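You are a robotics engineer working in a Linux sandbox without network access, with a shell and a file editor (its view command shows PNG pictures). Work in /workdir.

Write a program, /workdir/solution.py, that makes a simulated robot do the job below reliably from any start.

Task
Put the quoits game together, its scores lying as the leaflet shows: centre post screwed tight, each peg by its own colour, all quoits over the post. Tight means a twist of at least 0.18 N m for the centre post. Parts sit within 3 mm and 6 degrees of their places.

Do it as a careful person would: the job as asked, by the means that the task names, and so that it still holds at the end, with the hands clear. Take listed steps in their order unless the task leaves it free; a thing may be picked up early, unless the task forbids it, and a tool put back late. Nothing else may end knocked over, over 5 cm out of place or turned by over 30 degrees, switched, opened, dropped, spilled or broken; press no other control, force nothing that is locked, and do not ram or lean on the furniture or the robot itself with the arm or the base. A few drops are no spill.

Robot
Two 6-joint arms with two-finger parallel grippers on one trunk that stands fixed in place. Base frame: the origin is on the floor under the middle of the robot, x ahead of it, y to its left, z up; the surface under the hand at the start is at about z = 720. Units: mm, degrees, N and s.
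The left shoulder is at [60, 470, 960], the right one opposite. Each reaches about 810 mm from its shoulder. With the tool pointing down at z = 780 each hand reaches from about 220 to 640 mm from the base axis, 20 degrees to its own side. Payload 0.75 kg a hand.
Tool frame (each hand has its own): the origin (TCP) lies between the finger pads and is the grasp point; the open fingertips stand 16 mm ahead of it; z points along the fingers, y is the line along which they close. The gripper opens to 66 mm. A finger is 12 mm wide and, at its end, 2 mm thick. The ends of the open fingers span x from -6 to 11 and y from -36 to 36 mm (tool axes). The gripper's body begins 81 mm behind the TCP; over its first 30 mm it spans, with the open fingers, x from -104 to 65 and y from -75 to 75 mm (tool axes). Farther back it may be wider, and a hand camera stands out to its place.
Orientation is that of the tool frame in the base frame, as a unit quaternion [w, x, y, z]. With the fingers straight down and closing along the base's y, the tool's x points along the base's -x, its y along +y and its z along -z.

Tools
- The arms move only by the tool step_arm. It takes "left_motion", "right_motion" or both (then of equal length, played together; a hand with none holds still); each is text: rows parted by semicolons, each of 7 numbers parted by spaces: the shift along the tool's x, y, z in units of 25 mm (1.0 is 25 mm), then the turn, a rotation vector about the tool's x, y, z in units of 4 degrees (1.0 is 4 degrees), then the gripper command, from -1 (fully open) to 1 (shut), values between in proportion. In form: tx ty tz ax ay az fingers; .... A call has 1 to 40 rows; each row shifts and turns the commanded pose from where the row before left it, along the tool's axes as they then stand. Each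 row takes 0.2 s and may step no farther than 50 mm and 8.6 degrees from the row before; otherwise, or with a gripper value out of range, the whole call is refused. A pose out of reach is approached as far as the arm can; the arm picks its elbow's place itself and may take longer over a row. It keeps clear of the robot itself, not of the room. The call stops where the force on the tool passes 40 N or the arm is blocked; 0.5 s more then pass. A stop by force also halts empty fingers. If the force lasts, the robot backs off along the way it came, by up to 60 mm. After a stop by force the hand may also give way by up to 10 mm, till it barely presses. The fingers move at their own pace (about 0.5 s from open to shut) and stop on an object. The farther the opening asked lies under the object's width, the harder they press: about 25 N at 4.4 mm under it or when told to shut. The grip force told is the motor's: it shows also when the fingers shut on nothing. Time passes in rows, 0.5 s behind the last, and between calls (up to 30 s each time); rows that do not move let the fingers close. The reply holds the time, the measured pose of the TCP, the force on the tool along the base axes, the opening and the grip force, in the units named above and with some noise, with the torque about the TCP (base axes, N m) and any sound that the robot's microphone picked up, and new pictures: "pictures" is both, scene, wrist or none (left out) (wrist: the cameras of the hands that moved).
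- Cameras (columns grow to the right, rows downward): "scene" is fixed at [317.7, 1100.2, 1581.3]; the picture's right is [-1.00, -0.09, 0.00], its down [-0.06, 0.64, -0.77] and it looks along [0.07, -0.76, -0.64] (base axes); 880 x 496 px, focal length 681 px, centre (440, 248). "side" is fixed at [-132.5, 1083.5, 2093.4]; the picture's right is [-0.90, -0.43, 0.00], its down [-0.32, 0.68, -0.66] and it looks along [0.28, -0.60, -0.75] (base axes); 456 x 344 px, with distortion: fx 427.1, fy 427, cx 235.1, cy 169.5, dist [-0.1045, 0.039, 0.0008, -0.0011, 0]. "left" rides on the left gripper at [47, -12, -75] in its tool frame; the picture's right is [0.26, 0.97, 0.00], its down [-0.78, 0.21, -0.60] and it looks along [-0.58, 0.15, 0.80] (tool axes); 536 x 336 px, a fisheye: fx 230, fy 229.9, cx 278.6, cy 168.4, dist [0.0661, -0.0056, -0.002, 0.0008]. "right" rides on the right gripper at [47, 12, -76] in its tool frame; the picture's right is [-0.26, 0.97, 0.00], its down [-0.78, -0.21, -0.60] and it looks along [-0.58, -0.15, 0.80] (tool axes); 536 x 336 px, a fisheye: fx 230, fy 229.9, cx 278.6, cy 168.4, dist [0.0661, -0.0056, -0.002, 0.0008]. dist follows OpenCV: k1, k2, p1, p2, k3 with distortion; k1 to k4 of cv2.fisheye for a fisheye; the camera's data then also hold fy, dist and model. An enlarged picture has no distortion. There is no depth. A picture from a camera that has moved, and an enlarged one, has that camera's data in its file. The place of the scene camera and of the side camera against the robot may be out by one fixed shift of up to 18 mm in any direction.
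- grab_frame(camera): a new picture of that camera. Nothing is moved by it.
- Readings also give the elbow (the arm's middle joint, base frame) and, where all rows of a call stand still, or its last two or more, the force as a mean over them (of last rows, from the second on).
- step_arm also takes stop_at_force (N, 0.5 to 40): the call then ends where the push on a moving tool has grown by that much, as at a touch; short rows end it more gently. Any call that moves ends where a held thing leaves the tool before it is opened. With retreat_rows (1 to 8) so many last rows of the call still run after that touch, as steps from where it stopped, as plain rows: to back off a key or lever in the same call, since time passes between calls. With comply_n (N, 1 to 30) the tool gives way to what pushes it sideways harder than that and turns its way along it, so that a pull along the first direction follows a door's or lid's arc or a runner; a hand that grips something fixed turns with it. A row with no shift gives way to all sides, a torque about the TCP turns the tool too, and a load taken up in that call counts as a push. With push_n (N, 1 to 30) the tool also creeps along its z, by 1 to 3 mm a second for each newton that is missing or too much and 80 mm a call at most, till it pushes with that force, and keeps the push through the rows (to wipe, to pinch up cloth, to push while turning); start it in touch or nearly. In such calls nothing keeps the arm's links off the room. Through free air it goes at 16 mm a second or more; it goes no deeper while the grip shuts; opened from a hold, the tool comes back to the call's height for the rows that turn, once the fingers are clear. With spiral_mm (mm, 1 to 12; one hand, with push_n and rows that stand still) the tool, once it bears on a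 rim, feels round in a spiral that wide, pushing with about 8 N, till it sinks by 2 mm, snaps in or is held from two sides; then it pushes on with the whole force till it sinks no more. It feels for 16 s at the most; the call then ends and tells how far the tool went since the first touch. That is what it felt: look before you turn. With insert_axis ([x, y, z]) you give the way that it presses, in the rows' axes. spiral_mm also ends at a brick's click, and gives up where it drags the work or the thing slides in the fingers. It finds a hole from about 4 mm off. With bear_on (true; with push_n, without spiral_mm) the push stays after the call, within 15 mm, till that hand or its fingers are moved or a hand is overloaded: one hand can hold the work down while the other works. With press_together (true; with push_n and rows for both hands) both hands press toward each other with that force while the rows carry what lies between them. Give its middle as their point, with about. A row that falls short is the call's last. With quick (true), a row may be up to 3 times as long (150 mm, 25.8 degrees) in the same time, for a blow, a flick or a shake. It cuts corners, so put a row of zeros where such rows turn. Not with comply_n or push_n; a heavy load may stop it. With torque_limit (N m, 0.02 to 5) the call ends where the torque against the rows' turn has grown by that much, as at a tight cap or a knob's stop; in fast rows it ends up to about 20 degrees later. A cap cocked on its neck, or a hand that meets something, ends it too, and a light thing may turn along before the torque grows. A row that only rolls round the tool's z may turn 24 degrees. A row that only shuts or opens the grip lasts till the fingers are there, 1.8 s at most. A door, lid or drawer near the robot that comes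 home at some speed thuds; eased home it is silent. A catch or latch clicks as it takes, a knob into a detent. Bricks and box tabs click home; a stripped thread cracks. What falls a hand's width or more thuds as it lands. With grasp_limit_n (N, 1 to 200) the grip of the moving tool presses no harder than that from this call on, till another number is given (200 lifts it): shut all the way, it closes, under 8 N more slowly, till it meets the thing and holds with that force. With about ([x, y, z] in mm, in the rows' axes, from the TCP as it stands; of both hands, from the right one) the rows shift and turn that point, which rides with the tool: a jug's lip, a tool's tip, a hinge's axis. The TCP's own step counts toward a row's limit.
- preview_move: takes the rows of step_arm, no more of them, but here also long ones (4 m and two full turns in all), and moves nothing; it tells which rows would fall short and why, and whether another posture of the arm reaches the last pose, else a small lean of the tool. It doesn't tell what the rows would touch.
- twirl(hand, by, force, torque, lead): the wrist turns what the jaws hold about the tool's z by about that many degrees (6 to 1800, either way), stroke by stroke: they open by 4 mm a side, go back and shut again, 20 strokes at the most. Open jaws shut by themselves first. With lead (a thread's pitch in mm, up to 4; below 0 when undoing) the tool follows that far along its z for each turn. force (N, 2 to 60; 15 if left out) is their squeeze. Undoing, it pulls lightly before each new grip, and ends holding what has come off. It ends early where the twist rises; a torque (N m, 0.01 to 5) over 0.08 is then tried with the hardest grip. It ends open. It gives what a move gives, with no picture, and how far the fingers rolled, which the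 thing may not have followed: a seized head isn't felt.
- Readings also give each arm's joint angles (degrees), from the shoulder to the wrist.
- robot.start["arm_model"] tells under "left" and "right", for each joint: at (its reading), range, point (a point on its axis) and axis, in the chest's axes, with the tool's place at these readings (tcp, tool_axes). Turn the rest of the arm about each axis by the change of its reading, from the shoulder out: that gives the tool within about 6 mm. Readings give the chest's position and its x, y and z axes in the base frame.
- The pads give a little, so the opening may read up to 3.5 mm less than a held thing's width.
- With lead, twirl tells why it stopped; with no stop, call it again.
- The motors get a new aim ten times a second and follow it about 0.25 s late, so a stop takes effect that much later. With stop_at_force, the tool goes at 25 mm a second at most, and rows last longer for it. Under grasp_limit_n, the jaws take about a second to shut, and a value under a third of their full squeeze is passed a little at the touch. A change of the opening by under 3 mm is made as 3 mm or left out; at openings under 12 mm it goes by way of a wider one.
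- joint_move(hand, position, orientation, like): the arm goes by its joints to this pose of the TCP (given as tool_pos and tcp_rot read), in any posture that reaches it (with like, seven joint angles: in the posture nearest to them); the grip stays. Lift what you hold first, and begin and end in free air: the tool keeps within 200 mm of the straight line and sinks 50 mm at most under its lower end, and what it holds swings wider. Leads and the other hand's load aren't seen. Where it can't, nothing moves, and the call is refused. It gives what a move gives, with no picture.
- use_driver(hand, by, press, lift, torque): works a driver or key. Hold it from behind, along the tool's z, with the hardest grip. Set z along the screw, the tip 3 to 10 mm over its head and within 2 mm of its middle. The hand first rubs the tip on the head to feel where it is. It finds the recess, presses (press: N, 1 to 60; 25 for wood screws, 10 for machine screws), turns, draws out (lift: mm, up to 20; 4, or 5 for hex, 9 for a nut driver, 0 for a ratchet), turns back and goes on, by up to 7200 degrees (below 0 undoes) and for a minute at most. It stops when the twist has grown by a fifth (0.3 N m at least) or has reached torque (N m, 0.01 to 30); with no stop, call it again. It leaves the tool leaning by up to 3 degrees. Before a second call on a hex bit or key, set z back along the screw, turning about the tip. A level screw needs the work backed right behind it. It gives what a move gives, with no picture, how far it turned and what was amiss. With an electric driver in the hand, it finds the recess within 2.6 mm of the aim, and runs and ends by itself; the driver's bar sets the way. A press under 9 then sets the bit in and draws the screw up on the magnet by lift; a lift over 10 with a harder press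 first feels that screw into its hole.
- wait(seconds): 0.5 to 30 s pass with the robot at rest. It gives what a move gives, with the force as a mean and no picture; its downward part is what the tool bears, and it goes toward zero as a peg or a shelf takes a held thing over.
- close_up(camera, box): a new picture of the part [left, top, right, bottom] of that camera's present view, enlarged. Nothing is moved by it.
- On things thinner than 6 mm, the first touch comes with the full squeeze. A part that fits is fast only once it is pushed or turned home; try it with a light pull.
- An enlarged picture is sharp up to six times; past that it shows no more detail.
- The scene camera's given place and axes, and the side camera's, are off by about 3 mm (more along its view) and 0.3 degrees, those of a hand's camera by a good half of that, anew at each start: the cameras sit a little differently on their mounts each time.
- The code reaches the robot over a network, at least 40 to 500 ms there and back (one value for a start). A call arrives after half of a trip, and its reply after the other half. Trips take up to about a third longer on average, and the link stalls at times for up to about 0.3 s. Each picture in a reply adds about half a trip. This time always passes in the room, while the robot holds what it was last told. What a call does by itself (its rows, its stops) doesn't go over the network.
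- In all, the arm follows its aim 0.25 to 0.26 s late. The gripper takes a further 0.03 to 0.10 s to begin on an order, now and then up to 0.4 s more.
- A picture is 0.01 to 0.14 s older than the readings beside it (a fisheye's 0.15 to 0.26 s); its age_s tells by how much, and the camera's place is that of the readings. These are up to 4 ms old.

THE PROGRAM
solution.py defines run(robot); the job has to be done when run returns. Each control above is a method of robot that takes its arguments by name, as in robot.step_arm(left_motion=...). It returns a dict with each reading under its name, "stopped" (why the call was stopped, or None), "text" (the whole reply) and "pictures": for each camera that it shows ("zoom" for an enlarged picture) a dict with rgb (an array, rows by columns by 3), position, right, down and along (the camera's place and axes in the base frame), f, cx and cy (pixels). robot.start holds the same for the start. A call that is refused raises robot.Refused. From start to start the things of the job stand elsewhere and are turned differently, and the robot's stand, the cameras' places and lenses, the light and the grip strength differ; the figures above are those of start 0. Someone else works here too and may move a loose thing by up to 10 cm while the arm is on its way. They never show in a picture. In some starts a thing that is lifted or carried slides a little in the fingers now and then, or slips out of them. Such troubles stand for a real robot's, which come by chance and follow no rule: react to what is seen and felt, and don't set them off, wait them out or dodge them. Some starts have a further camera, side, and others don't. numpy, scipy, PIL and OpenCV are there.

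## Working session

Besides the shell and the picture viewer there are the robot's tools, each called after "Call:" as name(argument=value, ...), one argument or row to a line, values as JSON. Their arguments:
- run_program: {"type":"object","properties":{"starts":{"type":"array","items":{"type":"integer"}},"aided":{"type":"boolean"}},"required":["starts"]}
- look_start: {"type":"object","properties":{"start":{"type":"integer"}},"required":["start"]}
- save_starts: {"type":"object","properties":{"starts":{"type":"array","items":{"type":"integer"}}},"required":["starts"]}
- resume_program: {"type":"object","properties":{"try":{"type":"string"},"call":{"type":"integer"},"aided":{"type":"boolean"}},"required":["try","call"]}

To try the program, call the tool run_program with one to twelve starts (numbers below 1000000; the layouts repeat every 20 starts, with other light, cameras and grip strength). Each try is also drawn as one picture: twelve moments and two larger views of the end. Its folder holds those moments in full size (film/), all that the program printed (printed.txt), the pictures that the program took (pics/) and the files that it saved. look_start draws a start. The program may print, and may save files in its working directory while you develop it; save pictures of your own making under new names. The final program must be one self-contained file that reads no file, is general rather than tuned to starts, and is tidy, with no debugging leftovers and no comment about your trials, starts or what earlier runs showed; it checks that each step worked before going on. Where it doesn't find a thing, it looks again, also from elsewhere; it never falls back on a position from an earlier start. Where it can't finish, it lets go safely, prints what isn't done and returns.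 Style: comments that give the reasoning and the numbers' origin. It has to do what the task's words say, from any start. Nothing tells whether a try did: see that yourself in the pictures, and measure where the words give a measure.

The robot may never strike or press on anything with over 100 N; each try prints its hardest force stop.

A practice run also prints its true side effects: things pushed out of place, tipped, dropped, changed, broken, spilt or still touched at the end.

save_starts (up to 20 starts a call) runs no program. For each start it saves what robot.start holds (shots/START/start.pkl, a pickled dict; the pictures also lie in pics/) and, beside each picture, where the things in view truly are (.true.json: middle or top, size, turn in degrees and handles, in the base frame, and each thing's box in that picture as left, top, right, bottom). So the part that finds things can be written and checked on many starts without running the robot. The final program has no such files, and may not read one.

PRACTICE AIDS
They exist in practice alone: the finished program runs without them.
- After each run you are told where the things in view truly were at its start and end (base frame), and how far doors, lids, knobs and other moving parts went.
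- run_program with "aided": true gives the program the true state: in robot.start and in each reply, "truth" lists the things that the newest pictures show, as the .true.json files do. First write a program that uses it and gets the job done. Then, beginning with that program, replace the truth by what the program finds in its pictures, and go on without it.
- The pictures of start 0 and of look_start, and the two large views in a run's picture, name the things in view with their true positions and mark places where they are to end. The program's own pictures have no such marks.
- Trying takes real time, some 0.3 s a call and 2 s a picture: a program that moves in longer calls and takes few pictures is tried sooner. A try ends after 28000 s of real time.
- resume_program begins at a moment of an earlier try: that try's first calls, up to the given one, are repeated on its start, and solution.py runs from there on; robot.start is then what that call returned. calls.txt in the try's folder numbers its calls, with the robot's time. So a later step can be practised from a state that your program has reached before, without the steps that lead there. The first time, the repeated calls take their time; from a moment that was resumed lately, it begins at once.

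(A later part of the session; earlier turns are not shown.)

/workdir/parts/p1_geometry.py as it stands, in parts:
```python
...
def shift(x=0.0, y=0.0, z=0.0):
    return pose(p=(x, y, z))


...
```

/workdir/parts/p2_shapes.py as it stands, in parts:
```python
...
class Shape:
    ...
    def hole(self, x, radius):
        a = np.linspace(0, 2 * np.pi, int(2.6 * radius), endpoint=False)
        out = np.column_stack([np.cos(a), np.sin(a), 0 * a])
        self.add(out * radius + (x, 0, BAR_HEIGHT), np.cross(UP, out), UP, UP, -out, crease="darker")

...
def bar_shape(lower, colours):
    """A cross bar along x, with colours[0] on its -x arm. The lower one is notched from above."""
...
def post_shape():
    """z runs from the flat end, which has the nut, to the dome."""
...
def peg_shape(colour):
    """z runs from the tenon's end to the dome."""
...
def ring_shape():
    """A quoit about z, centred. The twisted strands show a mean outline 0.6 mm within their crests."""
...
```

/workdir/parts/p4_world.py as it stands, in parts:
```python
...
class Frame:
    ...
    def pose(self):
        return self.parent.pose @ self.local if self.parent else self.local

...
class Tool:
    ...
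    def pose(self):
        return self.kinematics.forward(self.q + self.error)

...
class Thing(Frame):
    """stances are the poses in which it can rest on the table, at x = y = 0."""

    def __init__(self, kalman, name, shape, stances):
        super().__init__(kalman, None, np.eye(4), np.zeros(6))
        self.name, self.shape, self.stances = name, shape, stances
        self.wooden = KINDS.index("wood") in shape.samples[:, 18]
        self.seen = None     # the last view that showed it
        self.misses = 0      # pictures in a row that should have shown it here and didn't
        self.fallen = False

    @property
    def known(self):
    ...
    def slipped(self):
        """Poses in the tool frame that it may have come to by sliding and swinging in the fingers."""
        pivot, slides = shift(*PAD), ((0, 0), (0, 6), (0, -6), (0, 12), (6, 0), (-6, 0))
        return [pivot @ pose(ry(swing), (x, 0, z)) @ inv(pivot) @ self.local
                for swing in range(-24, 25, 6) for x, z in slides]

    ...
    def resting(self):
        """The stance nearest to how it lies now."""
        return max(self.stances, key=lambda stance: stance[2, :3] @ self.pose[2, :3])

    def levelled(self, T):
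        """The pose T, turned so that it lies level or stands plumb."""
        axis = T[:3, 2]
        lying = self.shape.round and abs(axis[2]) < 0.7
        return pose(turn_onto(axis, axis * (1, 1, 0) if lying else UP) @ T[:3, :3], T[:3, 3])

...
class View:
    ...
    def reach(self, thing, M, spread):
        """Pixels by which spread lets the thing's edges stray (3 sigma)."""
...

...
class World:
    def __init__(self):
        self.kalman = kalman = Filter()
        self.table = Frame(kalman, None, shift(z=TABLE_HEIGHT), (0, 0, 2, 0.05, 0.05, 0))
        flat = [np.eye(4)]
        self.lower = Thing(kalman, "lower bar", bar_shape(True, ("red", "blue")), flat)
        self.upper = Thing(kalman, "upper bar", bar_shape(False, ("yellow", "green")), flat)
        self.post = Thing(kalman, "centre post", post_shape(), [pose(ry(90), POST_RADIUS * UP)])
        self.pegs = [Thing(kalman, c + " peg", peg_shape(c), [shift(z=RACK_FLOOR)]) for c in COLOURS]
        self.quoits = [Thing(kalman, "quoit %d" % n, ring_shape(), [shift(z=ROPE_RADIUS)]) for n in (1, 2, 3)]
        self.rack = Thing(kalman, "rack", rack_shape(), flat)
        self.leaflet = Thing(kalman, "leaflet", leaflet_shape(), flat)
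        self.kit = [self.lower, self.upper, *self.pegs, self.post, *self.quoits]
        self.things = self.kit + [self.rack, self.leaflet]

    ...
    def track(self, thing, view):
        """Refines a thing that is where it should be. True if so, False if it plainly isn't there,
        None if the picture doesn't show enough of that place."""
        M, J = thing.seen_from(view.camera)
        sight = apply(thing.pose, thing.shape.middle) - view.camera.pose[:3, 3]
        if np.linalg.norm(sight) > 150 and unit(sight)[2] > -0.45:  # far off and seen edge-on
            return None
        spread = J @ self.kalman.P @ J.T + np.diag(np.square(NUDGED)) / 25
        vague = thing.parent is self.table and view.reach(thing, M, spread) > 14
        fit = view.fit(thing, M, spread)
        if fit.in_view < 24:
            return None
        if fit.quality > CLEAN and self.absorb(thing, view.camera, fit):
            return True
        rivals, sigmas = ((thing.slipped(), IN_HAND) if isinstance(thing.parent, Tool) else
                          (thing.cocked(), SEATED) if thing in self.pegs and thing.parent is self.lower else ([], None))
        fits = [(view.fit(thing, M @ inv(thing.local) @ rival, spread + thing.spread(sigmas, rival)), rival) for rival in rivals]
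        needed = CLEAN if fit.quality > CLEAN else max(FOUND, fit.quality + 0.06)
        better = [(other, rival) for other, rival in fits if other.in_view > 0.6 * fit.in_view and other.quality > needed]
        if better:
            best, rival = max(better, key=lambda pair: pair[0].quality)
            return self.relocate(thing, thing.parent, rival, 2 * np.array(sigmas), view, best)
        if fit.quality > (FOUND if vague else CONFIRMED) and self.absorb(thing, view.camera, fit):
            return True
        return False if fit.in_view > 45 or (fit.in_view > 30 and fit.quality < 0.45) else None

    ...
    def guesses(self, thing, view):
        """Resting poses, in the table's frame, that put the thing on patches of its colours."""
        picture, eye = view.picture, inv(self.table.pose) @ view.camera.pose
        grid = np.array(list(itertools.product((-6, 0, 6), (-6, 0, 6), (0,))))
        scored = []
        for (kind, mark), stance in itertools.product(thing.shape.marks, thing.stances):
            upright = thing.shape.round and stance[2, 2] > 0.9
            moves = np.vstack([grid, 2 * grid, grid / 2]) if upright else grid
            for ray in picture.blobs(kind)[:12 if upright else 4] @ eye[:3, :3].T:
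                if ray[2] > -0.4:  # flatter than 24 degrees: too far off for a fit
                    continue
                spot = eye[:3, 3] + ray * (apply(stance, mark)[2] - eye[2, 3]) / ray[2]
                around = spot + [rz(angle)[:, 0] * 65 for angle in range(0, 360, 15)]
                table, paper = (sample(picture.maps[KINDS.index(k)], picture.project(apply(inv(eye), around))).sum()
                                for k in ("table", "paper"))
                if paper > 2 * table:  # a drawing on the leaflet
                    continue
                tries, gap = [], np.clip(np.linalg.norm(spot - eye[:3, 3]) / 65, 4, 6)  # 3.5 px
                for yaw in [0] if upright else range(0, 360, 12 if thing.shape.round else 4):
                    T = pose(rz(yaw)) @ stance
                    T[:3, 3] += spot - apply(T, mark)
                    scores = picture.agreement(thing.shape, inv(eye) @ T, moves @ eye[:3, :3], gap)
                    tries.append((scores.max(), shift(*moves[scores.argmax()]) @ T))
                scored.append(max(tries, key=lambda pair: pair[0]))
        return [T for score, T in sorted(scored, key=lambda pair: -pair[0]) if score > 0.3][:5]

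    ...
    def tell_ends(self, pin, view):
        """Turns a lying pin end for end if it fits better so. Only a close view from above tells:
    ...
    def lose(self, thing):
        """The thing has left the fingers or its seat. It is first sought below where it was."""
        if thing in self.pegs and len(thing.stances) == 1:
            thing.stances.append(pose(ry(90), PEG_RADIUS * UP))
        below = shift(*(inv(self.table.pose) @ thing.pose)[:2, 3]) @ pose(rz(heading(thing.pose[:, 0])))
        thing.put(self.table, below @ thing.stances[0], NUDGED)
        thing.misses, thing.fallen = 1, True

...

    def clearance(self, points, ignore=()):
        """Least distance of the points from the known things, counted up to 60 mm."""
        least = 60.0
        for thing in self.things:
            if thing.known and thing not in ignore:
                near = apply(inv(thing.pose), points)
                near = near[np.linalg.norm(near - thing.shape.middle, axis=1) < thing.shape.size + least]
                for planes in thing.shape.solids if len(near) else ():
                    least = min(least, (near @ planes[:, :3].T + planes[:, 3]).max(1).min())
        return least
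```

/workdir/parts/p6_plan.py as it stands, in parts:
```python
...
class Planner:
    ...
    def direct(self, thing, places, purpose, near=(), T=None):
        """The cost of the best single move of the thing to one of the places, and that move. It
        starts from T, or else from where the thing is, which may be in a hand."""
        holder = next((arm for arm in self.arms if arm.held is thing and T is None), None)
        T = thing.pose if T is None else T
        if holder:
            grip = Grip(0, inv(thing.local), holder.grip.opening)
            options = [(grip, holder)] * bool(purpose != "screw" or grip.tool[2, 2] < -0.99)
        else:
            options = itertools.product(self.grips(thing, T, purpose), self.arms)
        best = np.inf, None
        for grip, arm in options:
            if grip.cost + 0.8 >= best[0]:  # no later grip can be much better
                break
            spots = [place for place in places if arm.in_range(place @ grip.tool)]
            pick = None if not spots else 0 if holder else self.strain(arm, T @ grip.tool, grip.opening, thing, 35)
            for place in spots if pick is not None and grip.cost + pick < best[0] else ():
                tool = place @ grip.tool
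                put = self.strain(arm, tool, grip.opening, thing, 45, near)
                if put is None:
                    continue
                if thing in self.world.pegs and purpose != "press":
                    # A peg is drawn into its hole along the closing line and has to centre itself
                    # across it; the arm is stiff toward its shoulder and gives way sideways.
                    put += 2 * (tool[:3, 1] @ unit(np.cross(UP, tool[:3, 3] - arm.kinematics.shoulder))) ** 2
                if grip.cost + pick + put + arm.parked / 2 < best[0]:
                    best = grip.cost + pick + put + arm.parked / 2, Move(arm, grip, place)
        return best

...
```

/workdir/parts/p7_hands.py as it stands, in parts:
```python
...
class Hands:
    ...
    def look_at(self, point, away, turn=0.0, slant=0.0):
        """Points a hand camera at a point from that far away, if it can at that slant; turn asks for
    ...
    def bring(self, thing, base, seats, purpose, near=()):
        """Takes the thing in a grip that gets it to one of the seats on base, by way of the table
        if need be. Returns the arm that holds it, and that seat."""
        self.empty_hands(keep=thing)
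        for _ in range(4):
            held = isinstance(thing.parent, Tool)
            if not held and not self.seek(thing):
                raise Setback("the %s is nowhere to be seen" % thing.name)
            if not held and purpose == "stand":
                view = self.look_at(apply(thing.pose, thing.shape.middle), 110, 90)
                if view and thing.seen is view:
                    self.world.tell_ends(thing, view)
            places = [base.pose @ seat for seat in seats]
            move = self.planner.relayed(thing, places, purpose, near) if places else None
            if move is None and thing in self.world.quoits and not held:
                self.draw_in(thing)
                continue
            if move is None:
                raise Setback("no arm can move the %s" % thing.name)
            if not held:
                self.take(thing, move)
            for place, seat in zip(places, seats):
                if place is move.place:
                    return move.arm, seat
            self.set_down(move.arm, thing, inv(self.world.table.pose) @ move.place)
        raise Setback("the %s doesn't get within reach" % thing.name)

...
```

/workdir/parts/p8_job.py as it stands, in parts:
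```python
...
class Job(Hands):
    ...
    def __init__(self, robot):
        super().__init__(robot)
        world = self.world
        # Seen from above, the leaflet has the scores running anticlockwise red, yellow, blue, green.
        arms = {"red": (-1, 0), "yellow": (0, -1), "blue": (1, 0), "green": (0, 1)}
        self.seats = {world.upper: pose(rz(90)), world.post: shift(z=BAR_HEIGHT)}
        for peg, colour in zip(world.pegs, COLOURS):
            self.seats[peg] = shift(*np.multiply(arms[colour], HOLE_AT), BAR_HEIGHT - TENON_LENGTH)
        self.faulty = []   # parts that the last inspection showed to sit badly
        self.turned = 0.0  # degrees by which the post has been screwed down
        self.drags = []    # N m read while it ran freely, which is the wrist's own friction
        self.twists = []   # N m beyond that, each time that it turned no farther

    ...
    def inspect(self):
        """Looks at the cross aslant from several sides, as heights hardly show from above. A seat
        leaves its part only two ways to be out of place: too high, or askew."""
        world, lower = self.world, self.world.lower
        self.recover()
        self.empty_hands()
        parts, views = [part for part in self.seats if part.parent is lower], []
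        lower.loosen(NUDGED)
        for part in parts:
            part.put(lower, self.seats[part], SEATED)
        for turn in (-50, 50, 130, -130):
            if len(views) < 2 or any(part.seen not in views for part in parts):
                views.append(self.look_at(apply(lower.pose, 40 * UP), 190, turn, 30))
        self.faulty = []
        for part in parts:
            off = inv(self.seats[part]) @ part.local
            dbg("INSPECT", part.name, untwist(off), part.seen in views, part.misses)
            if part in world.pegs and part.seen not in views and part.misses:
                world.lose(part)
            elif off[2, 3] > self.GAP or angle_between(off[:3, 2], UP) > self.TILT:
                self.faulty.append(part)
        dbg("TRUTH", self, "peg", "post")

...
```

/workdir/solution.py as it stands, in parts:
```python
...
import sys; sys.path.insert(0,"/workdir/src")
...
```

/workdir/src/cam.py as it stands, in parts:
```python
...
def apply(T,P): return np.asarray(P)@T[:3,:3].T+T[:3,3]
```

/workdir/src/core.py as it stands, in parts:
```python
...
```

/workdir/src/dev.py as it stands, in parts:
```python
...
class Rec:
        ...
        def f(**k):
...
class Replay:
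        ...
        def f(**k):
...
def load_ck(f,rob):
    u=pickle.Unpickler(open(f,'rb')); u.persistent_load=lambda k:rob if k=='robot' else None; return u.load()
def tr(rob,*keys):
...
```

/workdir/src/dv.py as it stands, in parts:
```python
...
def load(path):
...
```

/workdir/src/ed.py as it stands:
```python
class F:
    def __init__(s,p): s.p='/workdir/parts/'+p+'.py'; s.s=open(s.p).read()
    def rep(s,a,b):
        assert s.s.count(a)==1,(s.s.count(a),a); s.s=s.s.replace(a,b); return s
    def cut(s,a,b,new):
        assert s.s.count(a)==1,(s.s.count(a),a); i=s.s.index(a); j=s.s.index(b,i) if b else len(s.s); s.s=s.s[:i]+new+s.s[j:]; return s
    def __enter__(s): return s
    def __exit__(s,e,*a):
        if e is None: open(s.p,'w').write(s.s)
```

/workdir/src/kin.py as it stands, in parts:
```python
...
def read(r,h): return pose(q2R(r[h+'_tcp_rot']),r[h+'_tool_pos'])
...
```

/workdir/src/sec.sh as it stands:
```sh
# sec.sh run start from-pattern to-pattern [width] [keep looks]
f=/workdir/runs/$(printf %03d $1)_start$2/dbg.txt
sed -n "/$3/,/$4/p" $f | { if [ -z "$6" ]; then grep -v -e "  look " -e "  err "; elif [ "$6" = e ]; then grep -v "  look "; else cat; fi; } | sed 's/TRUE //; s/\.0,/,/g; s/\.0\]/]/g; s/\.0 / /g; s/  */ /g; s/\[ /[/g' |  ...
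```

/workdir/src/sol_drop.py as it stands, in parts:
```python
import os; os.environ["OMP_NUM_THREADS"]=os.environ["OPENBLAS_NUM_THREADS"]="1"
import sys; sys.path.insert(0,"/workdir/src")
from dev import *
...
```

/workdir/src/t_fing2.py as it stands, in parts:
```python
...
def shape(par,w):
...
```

Call:
resume_program(
  try="028_start22",
  call=210,
  aided=true,
)

```text
start 22: the program ran to its end; ended at 1025 s after 257 calls; force stops 0; side effects: none; picture: runs/030_start22/film.png
truly, at the start (base frame, mm): lower cross bar middle [362.0, 70.0, 739.0], turned -100.0 degrees; upper cross bar middle [583.0, 70.0, 732.0], turned -83.0 degrees; red quoit peg middle [539.0, 367.0, 772.0], turned -90.0 degrees; blue quoit peg middle [540.0, 471.0, 772.0], turned -90.0 degrees; green quoit peg middle [539.0, 315.0, 772.0], turned -90.0 degrees; yellow quoit peg middle [540.0, 419.0, 772.0], turned -90.0 degrees; rope quoit middle [319.0, -220.0, 727.0], turned 108.0 degrees; rope quoit middle [483.0, -191.0, 727.0], turned 55.0 degrees; rope quoit middle [636.0, -292.0, 727.0], turned 161.0 degrees; centre post middle [330.0, 311.0, 733.0], turned -77.0 degrees
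truly, at the end (base frame, mm): lower cross bar middle [349.0, 89.0, 739.0], turned -48.0 degrees; upper cross bar middle [349.0, 89.0, 732.0], turned 42.0 degrees; red quoit peg middle [270.0, 177.0, 770.0], turned 16.0 degrees; blue quoit peg middle [428.0, 1.0, 770.0], turned 105.0 degrees; green quoit peg middle [518.0, 315.0, 776.0], turned -78.0 degrees; yellow quoit peg middle [292.0, 17.0, 754.0], turned -79.0 degrees; rope quoit middle [319.0, -220.0, 727.0], turned 108.0 degrees; rope quoit middle [483.0, -191.0, 727.0], turned 55.0 degrees; rope quoit middle [636.0, -292.0, 727.0], turned 161.0 degrees; centre post middle [349.0, 89.0, 795.0], turned 58.0 degrees
red peg: test drop
blue peg: test drop
green peg: test drop
green peg: no arm can move the green peg
green peg: the green peg is not where it was
yellow peg: test drop
Not in place: green peg, quoit 1, quoit 2, quoit 3.
The post took a twist of about 0.29 N m.
```

```bash
cd /workdir; sh src/sec.sh 30 22 "STEP" "END" 120 | awk '/ push /{p=$0; getline q; next} {if(p){print p; print q; p=""} print}' | grep -v -e closed -e "in hand" -e "INSPECT [uc]" -e centre | head -120
```

```text
STEP red peg call 0 clock 0
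TAKE red peg left 0 [-0. -2.5 50. -127.28 -127.28 -0. ] [12.55 40.2 84.86 -0.01 54.94 -77.44]
DROPPED red peg
 red quoit peg [543, 366, 773] yaw -102 tilt 5 [729, 817]
SETBACK test drop
STEP red peg call 15 clock 492.8
LOST red peg 0.0
SEEK red peg 0
TAKE red peg left 0 [0. -2.5 50. 127.2 127.35 0. ] [12.62 40.25 84.78 -0.1 54.92 -77.33]
PLANT 12
 push 7 [0.04 -1.46 -11.2 ] [-1.7, 1.9, 8.5] 18.5
 red quoit peg [271, 170, 782] yaw 18 tilt 1
 at [-0.4 0.39 11.74 1.46 -0.2 1.42] [0.8, -1.7, 0.3] 18.5
 push 10 [0.02 -0.31 -2.64] [-1.1, 0.5, 11.6] 18.5
 red quoit peg [270, 170, 773] yaw 18 tilt 0
 at [0.12 0.58 2.84 1.22 -0.06 0.51] [-0.6, 0.7, 0.2] 18.5
TAMP left [2.07 2.17 102. 70.98 -165.41 -0. ]
 top [-0.3 0.25 0.3 -1.09 0.49 -0. ] 0
 push 25 [-2.08 -0.95 0.07] [1.7, 2, 22.9] 4.8
 red quoit peg [270, 170, 770] yaw 18 tilt 0
seated red peg [-0.18 0.19 -2.98 -0.71 0.38 -0. ] 0
STEP blue peg call 73 clock 603.5
TAKE blue peg left 0.44 [0.54 -0.93 50.31 85.59 148.25 -7.49] [-3.81 36.38 92.95 12.35 46.8 -71.98]
DROPPED blue peg
 blue quoit peg [590, 575, 730] yaw 26 tilt 90 [716, 744]
SETBACK test drop
STEP blue peg call 90 clock 636.9
LOST blue peg 0.0
SEEK blue peg 0
ENDS 72 1 67 0.75
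STEP green peg call 146 clock 745.7
TAKE green peg left 0 [2.41 -0.65 50. 23.49 178.46 0. ] [18.29 42.74 79.69 -0.32 57.55 3.46]
DROPPED green peg
 green quoit peg [518, 315, 776] yaw -78 tilt 35 [734, 818]
SETBACK test drop
STEP green peg call 161 clock 771.9
LOST green peg 0.0
SEEK green peg 0
SETBACK no arm can move the green peg
STEP green peg call 168 clock 785.2
SEEK green peg 0
SETBACK the green peg is not where it was
STEP green peg call 172 clock 825.6
SEEK green peg 0
SETBACK the green peg is not where it was
STEP green peg call 176 clock 836.4
SEEK green peg 0
SETBACK the green peg is not where it was
STEP green peg call 180 clock 847.1
SEEK green peg 0
SETBACK the green peg is not where it was
STEP yellow peg call 184 clock 857.8
SEEK green peg 0
TAKE yellow peg left 0 [2.5 0. 50. -0. 180. -0. ] [6.09 39.16 86.63 0.25 54.11 5.94]
DROPPED yellow peg
 yellow quoit peg [541, 418, 772] yaw -56 tilt 1 [729, 815]
SETBACK test drop
STEP yellow peg call 200 clock 886.8
SEEK green peg 0
PLANT 12
 push 4 [-2.86 -3.11 -5.37] [-3.6, 5.4, 2.4] 18.6
 push 7 [-1.41 -2.68 -0.01] [-1.6, 2.8, 3.3] 18.6
 at [3.32 0.54 0.1 0.93 -4.31 1.18] [-1.2, 1.7, 0.3] 18.6
 push 10 [-3.76 -4.36 6.42] [0, -0.4, 3.3] 18.6
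 at [4.92 5.68 -5.51 2.36 -4.38 0.87] [-1.9, 2.9, 0.2] 18.6
TAMP left [2.02 2.22 102. 72.91 -164.57 -0. ]
 top [-1.68 -0.77 4.96 -6.02 0.51 0.41] 0
 push 13 [0.9 -10.34 14.67] [-2.8, 7.6, -0.1] 4.1
seated yellow peg [-0.48 -0.56 -8.33 -10.91 3.61 0.47] 0
INSPECT red peg [0.24 -0.23 0.7 0.21 -0.49 -0. ] True 0
INSPECT blue peg [-0.09 0.02 0.96 0.16 -0.03 -0. ] True 0
INSPECT yellow peg [0. 0. 0. 0. 0. 0.] False 0
 red quoit peg [270, 177, 770] yaw 16 tilt 0 [727, 813]
 blue quoit peg [428, 1, 770] yaw 105 tilt 0 [727, 813]
 green quoit peg [518, 315, 776] yaw -78 tilt 35 [734, 818]
 yellow quoit peg [292, 17, 754] yaw -79 tilt 90 [740, 768]
END 257 1024.9
```

View /workdir/runs/030_start22/film.png

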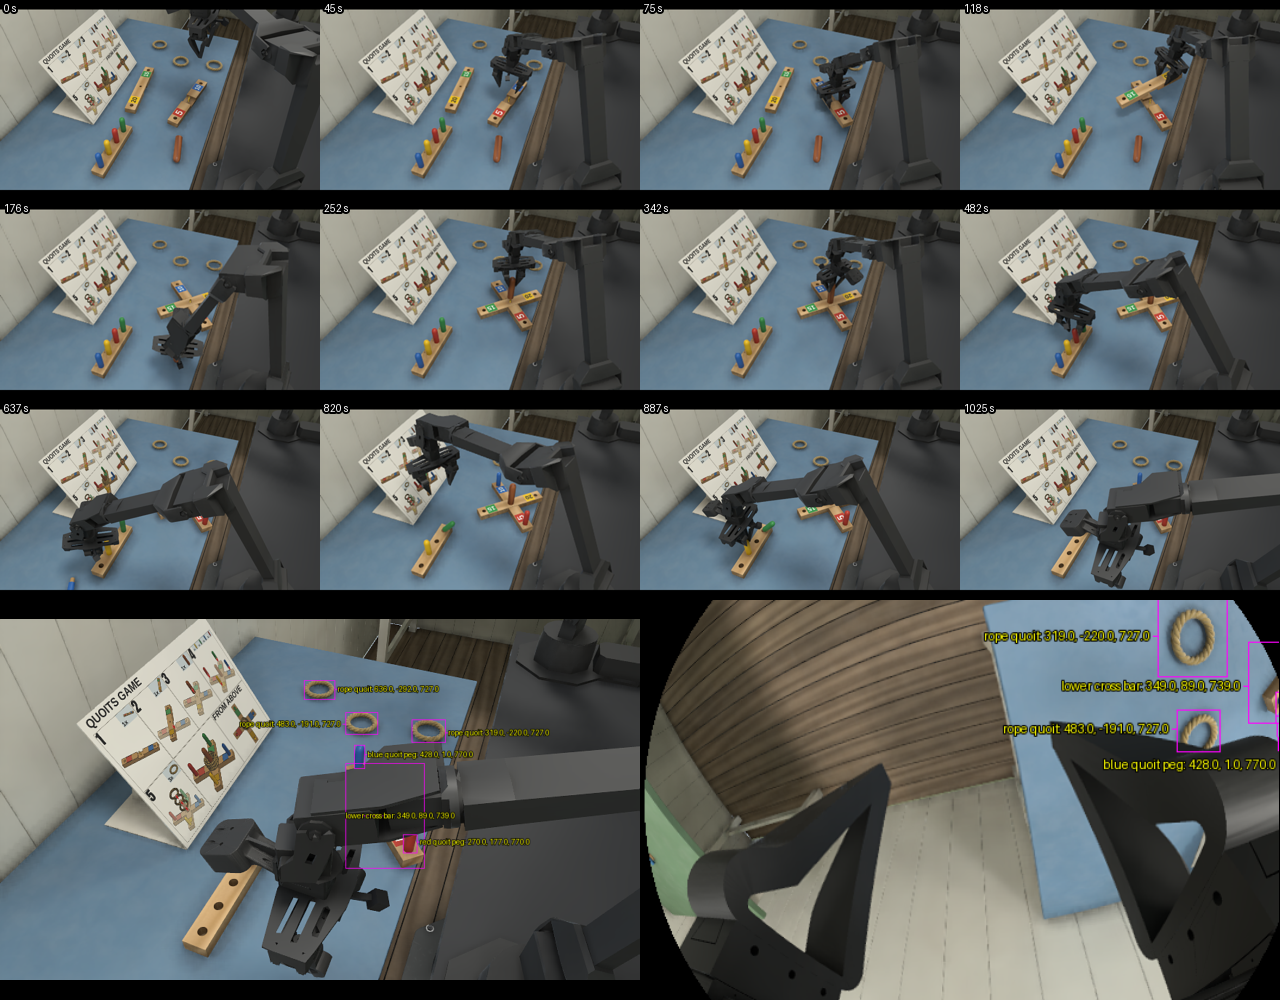

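```bash
cd /workdir; sh src/sec.sh 30 22 "STEP green peg call 161" "STEP green peg call 176" 140 l; sh src/sec.sh 30 22 "STEP yellow peg call 200" "TAMP" 140 l | grep -v err;  sh src/sec.sh 30 22 "STEP blue peg call 90" "STEP green" 140 l | grep -v err | head -20; sed -n '/^def peg_shape/,/^def ring/p' parts/p2_shapes.py
```

```text
STEP green peg call 161 clock 771.9
LOST green peg 0.0
SEEK green peg 0
 look 166l low:87/0.88 upp:77/1.00 blu:47/1.00 gre:33/0.27! FOUND-gre[525. 313. 741.] yel:43/0.86 q2:25/0.96 rac:68/1.00
 look 168l gre:48/0.35! yel:71/1.00 rac:101/0.94
SETBACK no arm can move the green peg
STEP green peg call 168 clock 785.2
SEEK green peg 0
 look 170l low:88/0.90 upp:82/1.00 blu:51/1.00 gre:46/0.91 yel:47/0.98 rac:62/1.00
 look 172l gre:73/0.29! yel:68/0.91 rac:99/0.94
SETBACK the green peg is not where it was
STEP green peg call 172 clock 825.6
SEEK green peg 0
 look 174l low:86/0.89 upp:80/1.00 blu:48/1.00 gre:64/0.69 yel:47/0.98 cen:27/1.00 rac:63/1.00
 look 176l gre:68/0.28! yel:69/0.84 rac:99/0.93
SETBACK the green peg is not where it was
STEP green peg call 176 clock 836.4
STEP yellow peg call 200 clock 886.8
SEEK green peg 0
 look 203l low:81/0.83 upp:79/0.99 blu:49/1.00 gre:62/0.71 yel:49/0.45! cen:25/1.00 q2:69/0.99 rac:70/1.00
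PLANT 12
 look 205l low:125/0.90 upp:68/0.95 red:32/1.00 blu:32/1.00 yel:52/0.00! q1:89/0.98 q2:30/0.97
 look 207l low:74/0.96 upp:47/0.85 yel:51/0.33? q1:87/0.90
 look 217l low:65/0.97 upp:50/0.78 yel:51/0.47 q1:66/0.73
 push 4 [-2.86 -3.11 -5.37] [-3.6, 5.4, 2.4] 18.6
 push 7 [-1.41 -2.68 -0.01] [-1.6, 2.8, 3.3] 18.6
 look 222l low:57/0.91 yel:52/0.62
 at [3.32 0.54 0.1 0.93 -4.31 1.18] [-1.2, 1.7, 0.3] 18.6
 push 10 [-3.76 -4.36 6.42] [0, -0.4, 3.3] 18.6
 look 225l low:58/0.76! upp:38/0.34! yel:48/0.60
 at [4.92 5.68 -5.51 2.36 -4.38 0.87] [-1.9, 2.9, 0.2] 18.6
 look 228l low:97/0.91 upp:43/0.81 blu:32/1.00 yel:61/0.61? cen:67/1.00 q1:59/0.90
TAMP left [2.02 2.22 102. 72.91 -164.57 -0. ]
STEP blue peg call 90 clock 636.9
LOST blue peg 0.0
SEEK blue peg 0
 look 095l blu:32/0.47? FOUND-blu[585. 575. 726.] gre:45/1.00 yel:39/0.92 rac:60/0.98
 look 097l blu:72/1.00 rac:25/0.93
ENDS 72 1 67 0.75
TAKE blue peg left 0.11 [-9.57 -0.02 63.23 -163.09 -0.16 -76.05] [-27.52 56.37 72.09 45.83 62. -117.55]
 look 099l blu:43/1.00
 look 101l blu:88/1.00
 look 103l blu:91/0.96
 look 105l blu:85/0.99
closed 18.6 26.4 None
 look 108l blu:48/0.96
in hand [0.54 0.27 -0.7 0.36 0.83 0.42] 18.6
PLANT 12
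 look 110l low:41/1.00 upp:98/0.92 blu:48/1.00 q1:80/1.00 q2:100/0.99 q3:88/0.98
 look 112l upp:117/0.95 blu:48/0.98 q2:99/0.95
 look 114l upp:117/0.93 blu:48/0.98 q2:101/0.88
 push 4 [1.64 -0.38 -11.58] [-7.7, 4.4, 7.7] 18.6
 blue quoit peg [432, -1, 782] yaw 104 tilt 1
def peg_shape(colour):
    """z runs from the tenon's end to the dome."""
    shape = Shape()
    shape.revolve([(0, TENON_LENGTH), (PEG_RADIUS, TENON_LENGTH), (PEG_RADIUS, 74.5), (8.3, 81.2), (3.7, 85.2),
                   (0, PEG_LENGTH)], colour)
    shape.drum(PEG_RADIUS, TENON_LENGTH, PEG_LENGTH)
    shape.drum(TENON_RADIUS, 0, TENON_LENGTH)
    shape.span = 2 * PEG_RADIUS + PAD_GIVE
    return shape.done()


def ring_shape():
```

```bash
cd /workdir; cat > /tmp/e.py <<'E'
import sys; sys.path.insert(0,'/workdir/src')
from ed import F
with F('p4_world') as f:
    f.rep('''        pivot, slides = shift(*PAD), ((0, 0), (0, 6), (0, -6), (0, 12), (6, 0), (-6, 0))
''','''        pivot, slides = shift(*PAD), [(0, 0), (0, 6), (0, -6), (0, 12), (6, 0), (-6, 0)]
        if self.shape.round:  # a pin stays in the fingers till its end has passed
            slides += [(0, z) for z in (-14, 20, 28, 36, 44)]
''')
    f.rep('''        if thing in self.pegs and len(thing.stances) == 1:
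            thing.stances.append(pose(ry(90), PEG_RADIUS * UP))
''','''        if thing in (self.post, *self.pegs):  # it may lie on the table or on a bar, or lean on an edge or in a hole
            radius = POST_RADIUS if thing is self.post else PEG_RADIUS
            ways = [(90, radius), (90, radius + BAR_HEIGHT), (70, radius), (110, radius + 28)]
            ways += [(0, 0)] if thing is self.post else [(0, RACK_FLOOR), (30, RACK_FLOOR + 9)]
            thing.stances = [pose(ry(tilt), height * UP) for tilt, height in ways]
''')
    f.rep("below @ thing.stances[0], NUDGED)","below @ thing.resting(), NUDGED)")
    f.rep('''        """The stance nearest to how it lies now."""
        return max(self.stances, key=lambda stance: stance[2, :3] @ self.pose[2, :3])
''','''        """The level stance nearest to how it lies now."""
        return max(self.stances, key=lambda stance: round(stance[2, :3] @ self.levelled(self.pose)[2, :3], 3))
''')
E
grep -n "resting()" parts/*.py; sh src/sec.sh 30 22 "seated yellow" "INSPECT" 150 l
```

```text
parts/p6_plan.py:130:            for variants in itertools.islice(self.spots(thing, thing.resting(), between), 80):
parts/p7_hands.py:239:        self.carry(thing, sum(itertools.islice(self.planner.spots(thing, thing.resting(), thing.pose[:3, 3]), 10), []))
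seated yellow peg [-0.48 -0.56 -8.33 -10.91 3.61 0.47] 0
 look 250l low:112/0.89 upp:192/0.90 blu:55/1.00 yel:28/0.32? cen:98/1.00 q2:66/0.68
 look 252l low:153/0.95 upp:117/0.96 red:68/1.00 blu:41/1.00 cen:95/1.00 q2:85/0.95
 look 254l low:186/0.98 upp:39/0.74 red:66/1.00 blu:61/1.00 cen:94/0.98 q2:39/1.00
 look 256l low:189/0.93 red:61/1.00 blu:69/1.00 yel:34/0.47? cen:97/0.94 q2:86/0.99
INSPECT upper bar [0.37 -0.27 0.1 -0.23 -0.05 -0.15] True 0
```

```bash
cd /workdir; cat > /tmp/e.py <<'E'
import sys; sys.path.insert(0,'/workdir/src')
from ed import F
with F('p4_world') as f:
    f.rep('''        pivot, slides = shift(*PAD), ((0, 0), (0, 6), (0, -6), (0, 12), (6, 0), (-6, 0))
''','''        pivot, slides = shift(*PAD), [(0, 0), (0, 6), (0, -6), (0, 12), (6, 0), (-6, 0)]
        if self.shape.round and not self.wooden:  # a pin stays in the fingers till its end has passed
            slides += [(0, z) for z in (20, 28, 36, 44)]
''')
    f.rep('''    """stances are the poses in which it can rest on the table, at x = y = 0."""

    def __init__(self, kalman, name, shape, stances):
''','''    """stances are the poses in which it can rest on the table, at x = y = 0. sprawls are the tilts
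    and heights at which a fall may leave it besides: on a bar, or leaning on an edge or in a hole."""

    def __init__(self, kalman, name, shape, stances, sprawls=()):
''')
    f.rep('''        self.wooden = KINDS''','''        self.sprawls = [pose(ry(tilt), height * UP) for tilt, height in sprawls]
        self.wooden = KINDS''')
    f.cut('''        flat = [np.eye(4)]
''','''        self.rack = Thing''','''        flat, propped = [np.eye(4)], [(0, 12), (0, BAR_HEIGHT)]
        self.lower = Thing(kalman, "lower bar", bar_shape(True, ("red", "blue")), flat, propped)
        self.upper = Thing(kalman, "upper bar", bar_shape(False, ("yellow", "green")), flat, propped)
        self.post = Thing(kalman, "centre post", post_shape(), [pose(ry(90), POST_RADIUS * UP)],
                          [(90, POST_RADIUS + BAR_HEIGHT), (70, POST_RADIUS), (110, 45)])
        self.pegs = [Thing(kalman, colour + " peg", peg_shape(colour), [shift(z=RACK_FLOOR)],
                           [(90, PEG_RADIUS + BAR_HEIGHT), (70, TENON_RADIUS), (110, 36), (32, 20)]) for colour in COLOURS]
        self.quoits = [Thing(kalman, "quoit %d" % n, ring_shape(), [shift(z=ROPE_RADIUS)],
                             [(0, ROPE_RADIUS + BAR_HEIGHT), (22, 20)]) for n in (1, 2, 3)]
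''')
    f.rep('''itertools.product(thing.shape.marks, thing.stances):
            upright = thing.shape.round and stance[2, 2] > 0.9
''','''itertools.product(thing.shape.marks, thing.stances + thing.sprawls * thing.fallen):
            upright = thing.shape.round and stance[2, 2] > 0.99
''')
    f.rep("vague = thing.parent is self.table and view.reach(thing, M, spread) > 14","vague = thing.parent is self.table and (thing.misses or view.reach(thing, M, spread) > 14)")
with F('p6_plan') as f:
    f.rep('''        best = np.inf, None
        for grip, arm in options:
''','''        props = self.world.touching(thing, T) if thing.fallen else ()
        best = np.inf, None
        for grip, arm in options:
''')
    f.rep("grip.opening, thing, 35)","grip.opening, thing, 35, props)")
with F('p4_world') as f:
    f.rep('''    def clearance(self, points''','''    def touching(self, thing, T):
        """The things that it lies on or against when it is at T."""
        points = apply(T, thing.shape.cloud)
        return [other for other in self.things
                if other is not thing and self.clearance(points, [t for t in self.things if t is not other]) < 4]

    def clearance(self, points''')
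with F('p7_hands') as f:
    f.cut('''            if not held and purpose == "stand":''','''            places = [base.pose''','''            if not held and (purpose == "stand" or thing.fallen):
                view = self.look_at(apply(thing.pose, thing.shape.middle), 110, 90)
                if thing.misses:
                    continue
                if view and thing.seen is view and purpose == "stand":
                    self.world.tell_ends(thing, view)
''')
with F('p8_job') as f:
    f.cut('''        for turn in (-50, 50, 130, -130):''','''        self.faulty = []
        for part''','''        for turn in (-50, 50):
            views.append(self.look_at(apply(lower.pose, 40 * UP), 190, turn, 30))
        for turn, part in itertools.product((100, -100, 0), parts):
            if part.seen not in views:
                views.append(self.look_at(apply(part.pose, part.shape.middle), 150, turn, 15))
''')
    f.rep("if part in world.pegs and part.seen not in views and part.misses:","if part in world.pegs and part.seen not in views:")
E
python3 /tmp/e.py; python3 - <<'E'
import sys; sys.path.insert(0,'/workdir/src')
from core import *
W=World(); print([(t.name,t.wooden) for t in W.things])
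E
python3 - <<'E'
s=open('/workdir/src/dev.py').read()
s=s.replace("else None; return u.load()","""else None; J=u.load()
    for t,n in zip(J.world.things,World().things):
        for k,v in n.__dict__.items(): t.__dict__.setdefault(k,v)
    return J""")
open('/workdir/src/dev.py','w').write(s)
E
sed -n '368,373p' runs/030_start22/calls.txt; wc -l runs/030_start22/calls.txt; head -3 runs/030_start22/calls.txt
```

```text
[('lower bar', True), ('upper bar', True), ('red peg', False), ('blue peg', False), ('green peg', False), ('yellow peg', False), ('centre post', False), ('quoit 1', True), ('quoit 2', True), ('quoit 3', True), ('rack', True), ('leaflet', False)]
368 768.2 s grab_frame
369 770.2 s step_arm
370 771.9 s step_arm
371 772.2 s grab_frame
372 773.9 s step_arm
373 775.6 s step_arm
467 runs/030_start22/calls.txt
1 3.9 s step_arm
2 4.2 s grab_frame
3 7.6 s step_arm
```

```bash
cd /workdir; sed 's#CK#030_start22/ck_161.pkl#; s#BODY#J.plant_pegs(); J.finish()#; s#KEYS#["yellow"]#' src/sol_drop.py > solution.py
```

```text
(no output)
```

Call:
resume_program(
  try="030_start22",
  call=371,
  aided=true,
)

```text
start 22: the program ran to its end; ended at 1343 s after 257 calls; force stops 0; side effects: none; picture: runs/031_start22/film.png
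truly, at the start (base frame, mm): lower cross bar middle [362.0, 70.0, 739.0], turned -100.0 degrees; upper cross bar middle [583.0, 70.0, 732.0], turned -83.0 degrees; red quoit peg middle [539.0, 367.0, 772.0], turned -90.0 degrees; blue quoit peg middle [540.0, 471.0, 772.0], turned -90.0 degrees; green quoit peg middle [539.0, 315.0, 772.0], turned -90.0 degrees; yellow quoit peg middle [540.0, 419.0, 772.0], turned -90.0 degrees; rope quoit middle [319.0, -220.0, 727.0], turned 108.0 degrees; rope quoit middle [483.0, -191.0, 727.0], turned 55.0 degrees; rope quoit middle [636.0, -292.0, 727.0], turned 161.0 degrees; centre post middle [330.0, 311.0, 733.0], turned -77.0 degrees
truly, at the end (base frame, mm): lower cross bar middle [349.0, 85.0, 739.0], turned -47.0 degrees; upper cross bar middle [350.0, 85.0, 732.0], turned 43.0 degrees; red quoit peg middle [269.0, 171.0, 770.0], turned 18.0 degrees; blue quoit peg middle [429.0, -2.0, 770.0], turned 121.0 degrees; green quoit peg middle [436.0, 166.0, 770.0], turned 180.0 degrees; yellow quoit peg middle [264.0, 5.0, 770.0], turned 30.0 degrees; rope quoit middle [319.0, -220.0, 727.0], turned 108.0 degrees; rope quoit middle [483.0, -191.0, 727.0], turned 55.0 degrees; rope quoit middle [636.0, -292.0, 727.0], turned 161.0 degrees; centre post middle [349.0, 85.0, 795.0], turned 59.0 degrees
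green peg: the green peg is not where it was
yellow peg: test drop
yellow peg: the yellow peg is not where it was
Not in place: quoit 1, quoit 2, quoit 3.
The post took a twist of about 0.29 N m.
```

```bash
cd /workdir; cat > src/brief.sh <<'E'
# brief.sh run start from to [l]
sh /workdir/src/sec.sh $1 $2 "$3" "$4" 120 $5 | awk '/ push /{p=$0; on=1; next} on&&/quoit peg/{q=$0; next} {if(on){print p, q; on=0; q=""} print}' | grep -v -e closed -e "in hand" -e "INSPECT [uc]" -e "^ centre" -e " err " -e "wind "
E
sh src/brief.sh 31 22 STEP END | head -90
```

```text
STEP green peg call 0 clock 0
LOST green peg 0.0
SEEK green peg 0
TAKE green peg left 0.44 [-2.75 2.7 49.44 162.62 -66.39 14.23] [24.56 32.19 103.4 -28.63 29.55 4.47]
SETBACK the green peg is not where it was
STEP green peg call 13 clock 800.6
TAKE green peg left 0 [2.41 -0.65 50. -23.5 -178.46 -0. ] [18.18 42.77 79.67 -0.03 57.91 3.19]
PLANT 12
 push 7 [-0.22 0.68 -7.94] [3.4, -2.5, 7.9] 18.6  green quoit peg [438, 166, 779] yaw -180 tilt 1
 at [-0.07 0.32 7.71 0.08 0.4 0.04] [1.9, -1.8, -0.9] 18.6
 push 10 [0.25 -0.06 0.95] [-2.4, 1.5, 5.7] 18.6  green quoit peg [438, 166, 770] yaw -179 tilt 1
 at [-0.06 -0.4 -1.58 -0.16 1.17 -0.39] [-2.3, 2.1, -1.4] 18.6
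TAMP left [2.08 2.16 102. 70.59 -165.58 -0. ]
 top [-0.26 -0.07 0.73 -0.88 -0.33 0. ] 0
 push 25 [-1.36 0.09 -0.22] [4.8, -1.9, 25.8] 4.2  green quoit peg [436, 166, 770] yaw -179 tilt 0
seated green peg [0.15 0.12 -1.5 -0.3 -0.41 0. ] 0
STEP yellow peg call 68 clock 906.5
TAKE yellow peg left 0 [2.5 0. 50. -0. 180. -0. ] [6.05 39.15 86.63 0.36 54.16 5.85]
DROPPED yellow peg
 yellow quoit peg [517, 413, 775] yaw -125 tilt 40 [733, 817]
SETBACK test drop
STEP yellow peg call 83 clock 932.2
LOST yellow peg 0.0
SEEK yellow peg 0
TAKE yellow peg left 1 [-9.77 0.09 43.34 0.33 75. -0.43] [3.59 58.25 60.66 7.72 88.14 14.5 ]
SETBACK the yellow peg is not where it was
STEP yellow peg call 94 clock 983.9
TAKE yellow peg left 0.44 [3.67 1.18 49.44 26.44 -168.04 2.31] [19.33 31.3 127.75 -128.02 35.17 -7. ]
PLANT 12
 push 7 [1.4 -1.86 -5.45] [-4, 5.3, 5.1] 18.6  yellow quoit peg [266, 3, 775] yaw 32 tilt 1
 at [-0.86 -0.13 6.7 -0.78 -0.29 -0.69] [0.1, -0.6, 1] 18.6
 push 10 [-0.05 -1.53 5. ] [-3.3, 5.2, 6.7] 18.6  yellow quoit peg [267, 3, 770] yaw 31 tilt 0
 at [-2.87 -0.57 -0.83 -2.1 3.7 -1.5 ] [0.3, -2.5, 2.6] 18.6
TAMP left [2.09 2.15 102. 70.07 -165.8 -0. ]
 top [1.57 0.27 0.02 -1.49 -0.63 -0. ] 0
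 push 25 [-2.65 -2.46 1.44] [-0.9, 7, 21.9] 4.2  yellow quoit peg [267, 2, 770] yaw 31 tilt 0
seated yellow peg [0.37 0.17 0.59 -1.03 -0.02 0. ] 0
INSPECT red peg [-0.03 0.02 -0.85 -0.67 -0.29 -0. ] True 0
INSPECT blue peg [0. 0. 0. 0. 0. 0.] False 5
INSPECT green peg [-0.07 0.4 0.22 -0.02 -0.11 -0. ] True 0
INSPECT yellow peg [1.01 0.27 -3.02 3.55 -0.99 0. ] True 0
 red quoit peg [269, 169, 770] yaw 19 tilt 0 [727, 813]
 blue quoit peg [540, 471, 772] yaw -180 tilt 0 [729, 815]
 green quoit peg [436, 166, 770] yaw -179 tilt 0 [727, 813]
 yellow quoit peg [267, 2, 770] yaw 31 tilt 0 [727, 813]
STEP blue peg call 162 clock 1123.8
SEEK blue peg 0
SEEK blue peg 90
SEEK blue peg -90
SWEEP for blue peg right
SWEEP for blue peg left
ENDS 62 1 64 1.0
```

```bash
cd /workdir; grep -l -e "left the tool" -e "slipped out" -e "shifted in" runs/02[0-8]_*/dbg.txt | while read f; do echo $f; grep -v -e "  look" -e "  err" $f | grep -B3 -e "left the tool" -e "slipped out" -e "shifted in" | cut -c1-90; done; grep -h "in hand" runs/02[78]_*/dbg.txt | tr -d '[]' | awk '{m=0; for(i=3;i<=8;i++){v=$i<0?-$i:$i; if(v>m)m=v}; if(m>3.5)print}'
```

```text
runs/026_start4/dbg.txt
STEP quoit 3 call 585 clock 1112.0
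TAKE quoit 3 right 7.11 [ -2.79  -1.61  11.27 -36.44 136.    13.26] [31.81 66.76 49.49 -2.
closed 42.0 0.0 None
SETBACK the quoit 3 slipped out
--
SEEK quoit 3 0
TAKE quoit 3 right 7.11 [ -2.8   -1.6   11.27 -36.1  136.07  13.14] [32.23 66.38 50.32 -3.
closed 42.8 0.0 None
SETBACK the quoit 3 slipped out
--
SEEK quoit 3 0
TAKE quoit 3 right 7.11 [ -2.82  -1.58  11.27 -35.55 136.19  12.94] [32.55 65.83 51.49 -4.
closed 42.5 0.1 None
SETBACK the quoit 3 slipped out
runs/027_start12/dbg.txt
site False [348.85  81.5  718.43] -45.19
TAKE upper bar right 2.79 [-43.22   0.    22.27  -0.   168.    -0.  ] [ 38.63  42.02  91.6
closed 43.5 21.0 None
SETBACK the right arm stopped: stopped in row 7 (right hand): the held thing left the tool
runs/027_start13/dbg.txt
     press 24 [-1.23  2.61  5.22  0.4   0.06  0.59] [1.6, -2.9, 21.4]
   at [ 0.33  0.33  3.95 -0.57 -0.56  0.61] [-0.8, 0.7, 2.8] 18.5
PLANT 0
SETBACK the blue peg has shifted in the fingers
runs/027_start14/dbg.txt
in hand [-0.58  0.06 -0.22  0.16  0.11  0.08] 43.7
SET DOWN lower bar [330.    80.   718.88] [54.54 49.19 75.65  0.01 55.14  9.53]
SOUND 31 heard: thud
SETBACK the left arm stopped: stopped in row 28 (left hand): the held thing left the tool;
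runs/027_start19/dbg.txt
closed 43.5 22.9 None
in hand [ 0.09 -0.04  0.05  0.12 -0.91 -0.24] 43.5
SET DOWN lower bar [350.    60.   719.21] [55.41 42.52 89.56  0.01 47.93 10.4 ]
SETBACK the left arm stopped: stopped in row 8 (left hand): the held thing left the tool; 
--
closed 43.8 22.5 None
in hand [ 0.49 -0.02 -0.67  0.3  -0.94 -0.37] 43.8
JOIN
SETBACK the left arm stopped: stopped in row 5 (left hand): the held thing left the tool; 
--
closed 43.5 22.7 None
in hand [ 0.7   0.   -0.06  0.2  -0.68 -0.29] 43.5
JOIN
SETBACK the upper bar has shifted in the fingers
runs/027_start3/dbg.txt
     press 24 [-1.9   3.07 -5.84  0.91  0.16 -1.09] [4.9, -7.2, 15.6]
   at [-0.43  0.74  3.97 -3.46 -2.76 -1.17] [-5.8, 7.8, 0.2] 18.4
PLANT -12
SETBACK the blue peg has shifted in the fingers
--
SEEK lower bar 90
SEEK lower bar -90
PLANT 12
SETBACK the blue peg has shifted in the fingers
--
SEEK lower bar 90
SEEK lower bar -90
PLANT 12
SETBACK the blue peg has shifted in the fingers
--
SEEK lower bar 90
SEEK lower bar -90
PLANT 12
SETBACK the blue peg has shifted in the fingers
--
SEEK lower bar 90
SEEK lower bar -90
PLANT 12
SETBACK the blue peg has shifted in the fingers
--
SEEK lower bar 90
SEEK lower bar -90
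PLANT 12
SETBACK the blue peg has shifted in the fingers
--
SEEK lower bar 90
SEEK lower bar -90
PLANT 12
SETBACK the blue peg has shifted in the fingers
--
SEEK lower bar 90
SEEK lower bar -90
PLANT 12
SETBACK the blue peg has shifted in the fingers
--
SEEK lower bar 90
SEEK lower bar -90
PLANT 12
SETBACK the blue peg has shifted in the fingers
--
SEEK lower bar 90
SEEK lower bar -90
PLANT 12
SETBACK the blue peg has shifted in the fingers
--
SEEK lower bar 90
SEEK lower bar -90
PLANT 12
SETBACK the blue peg has shifted in the fingers
--
SEEK lower bar 90
SEEK lower bar -90
PLANT 12
SETBACK the blue peg has shifted in the fingers
--
SEEK lower bar 90
SEEK lower bar -90
PLANT 12
SETBACK the blue peg has shifted in the fingers
--
SEEK lower bar 90
SEEK lower bar -90
PLANT 12
SETBACK the blue peg has shifted in the fingers
--
SEEK lower bar 90
SEEK lower bar -90
PLANT 12
SETBACK the blue peg has shifted in the fingers
--
SEEK lower bar 90
SEEK lower bar -90
PLANT 12
SETBACK the blue peg has shifted in the fingers
--
SEEK lower bar 90
SEEK lower bar -90
PLANT 12
SETBACK the blue peg has shifted in the fingers
--
SEEK lower bar 90
SEEK lower bar -90
PLANT 12
SETBACK the blue peg has shifted in the fingers
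--
SEEK lower bar 90
SEEK lower bar -90
PLANT 12
SETBACK the blue peg has shifted in the fingers
--
SEEK lower bar 90
SEEK lower bar -90
PLANT 12
SETBACK the blue peg has shifted in the fingers
--
SEEK lower bar 90
SEEK lower bar -90
PLANT 12
SETBACK the blue peg has shifted in the fingers
--
SEEK lower bar 90
SEEK lower bar -90
PLANT 12
SETBACK the blue peg has shifted in the fingers
--
SEEK lower bar 90
SEEK lower bar -90
PLANT 12
SETBACK the blue peg has shifted in the fingers
--
SEEK lower bar 90
SEEK lower bar -90
PLANT 12
SETBACK the blue peg has shifted in the fingers
--
SEEK lower bar 90
SEEK lower bar -90
PLANT 12
SETBACK the blue peg has shifted in the fingers
--
SEEK lower bar 90
SEEK lower bar -90
PLANT 12
SETBACK the blue peg has shifted in the fingers
--
SEEK lower bar 90
SEEK lower bar -90
PLANT 12
SETBACK the blue peg has shifted in the fingers
--
SEEK lower bar 90
SEEK lower bar -90
PLANT 12
SETBACK the blue peg has shifted in the fingers
--
SEEK lower bar 90
SEEK lower bar -90
PLANT 12
SETBACK the blue peg has shifted in the fingers
--
SEEK lower bar 90
SEEK lower bar -90
PLANT 12
SETBACK the blue peg has shifted in the fingers
--
SEEK lower bar 90
SEEK lower bar -90
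PLANT 12
SETBACK the blue peg has shifted in the fingers
--
SEEK lower bar 90
SEEK lower bar -90
PLANT 12
SETBACK the blue peg has shifted in the fingers
--
SEEK lower bar 90
SEEK lower bar -90
PLANT 12
SETBACK the blue peg has shifted in the fingers
--
SEEK lower bar 90
SEEK lower bar -90
PLANT 12
SETBACK the blue peg has shifted in the fingers
--
SEEK lower bar 90
SEEK lower bar -90
PLANT 12
SETBACK the blue peg has shifted in the fingers
--
SEEK lower bar 90
SEEK lower bar -90
PLANT 12
SETBACK the blue peg has shifted in the fingers
--
SEEK lower bar 90
SEEK lower bar -90
PLANT 12
SETBACK the blue peg has shifted in the fingers
--
SEEK lower bar 90
SEEK lower bar -90
PLANT 12
SETBACK the blue peg has shifted in the fingers
--
SEEK lower bar 90
SEEK lower bar -90
PLANT 12
SETBACK the blue peg has shifted in the fingers
runs/028_start26/dbg.txt
SET DOWN centre post [390. 330.   0.]
TAKE centre post left 0.0 [ -0.    -0.    80.   -46.59 173.87   0.  ] [ 23.2   19.46 117.9
closed 24.4 33.4 None
SETBACK the left arm stopped: stopped in row 7 (left hand): the held thing left the tool; 
in hand  2.24 -0.44 -2.65  0.09 -5.15  0.01 18.4
in hand  1.37 -0.68 -0.01 -5.1  -8.16  1.13 44.1
in hand -2.11  0.79  1.82  5.99 10.29  0.86 43.9
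```

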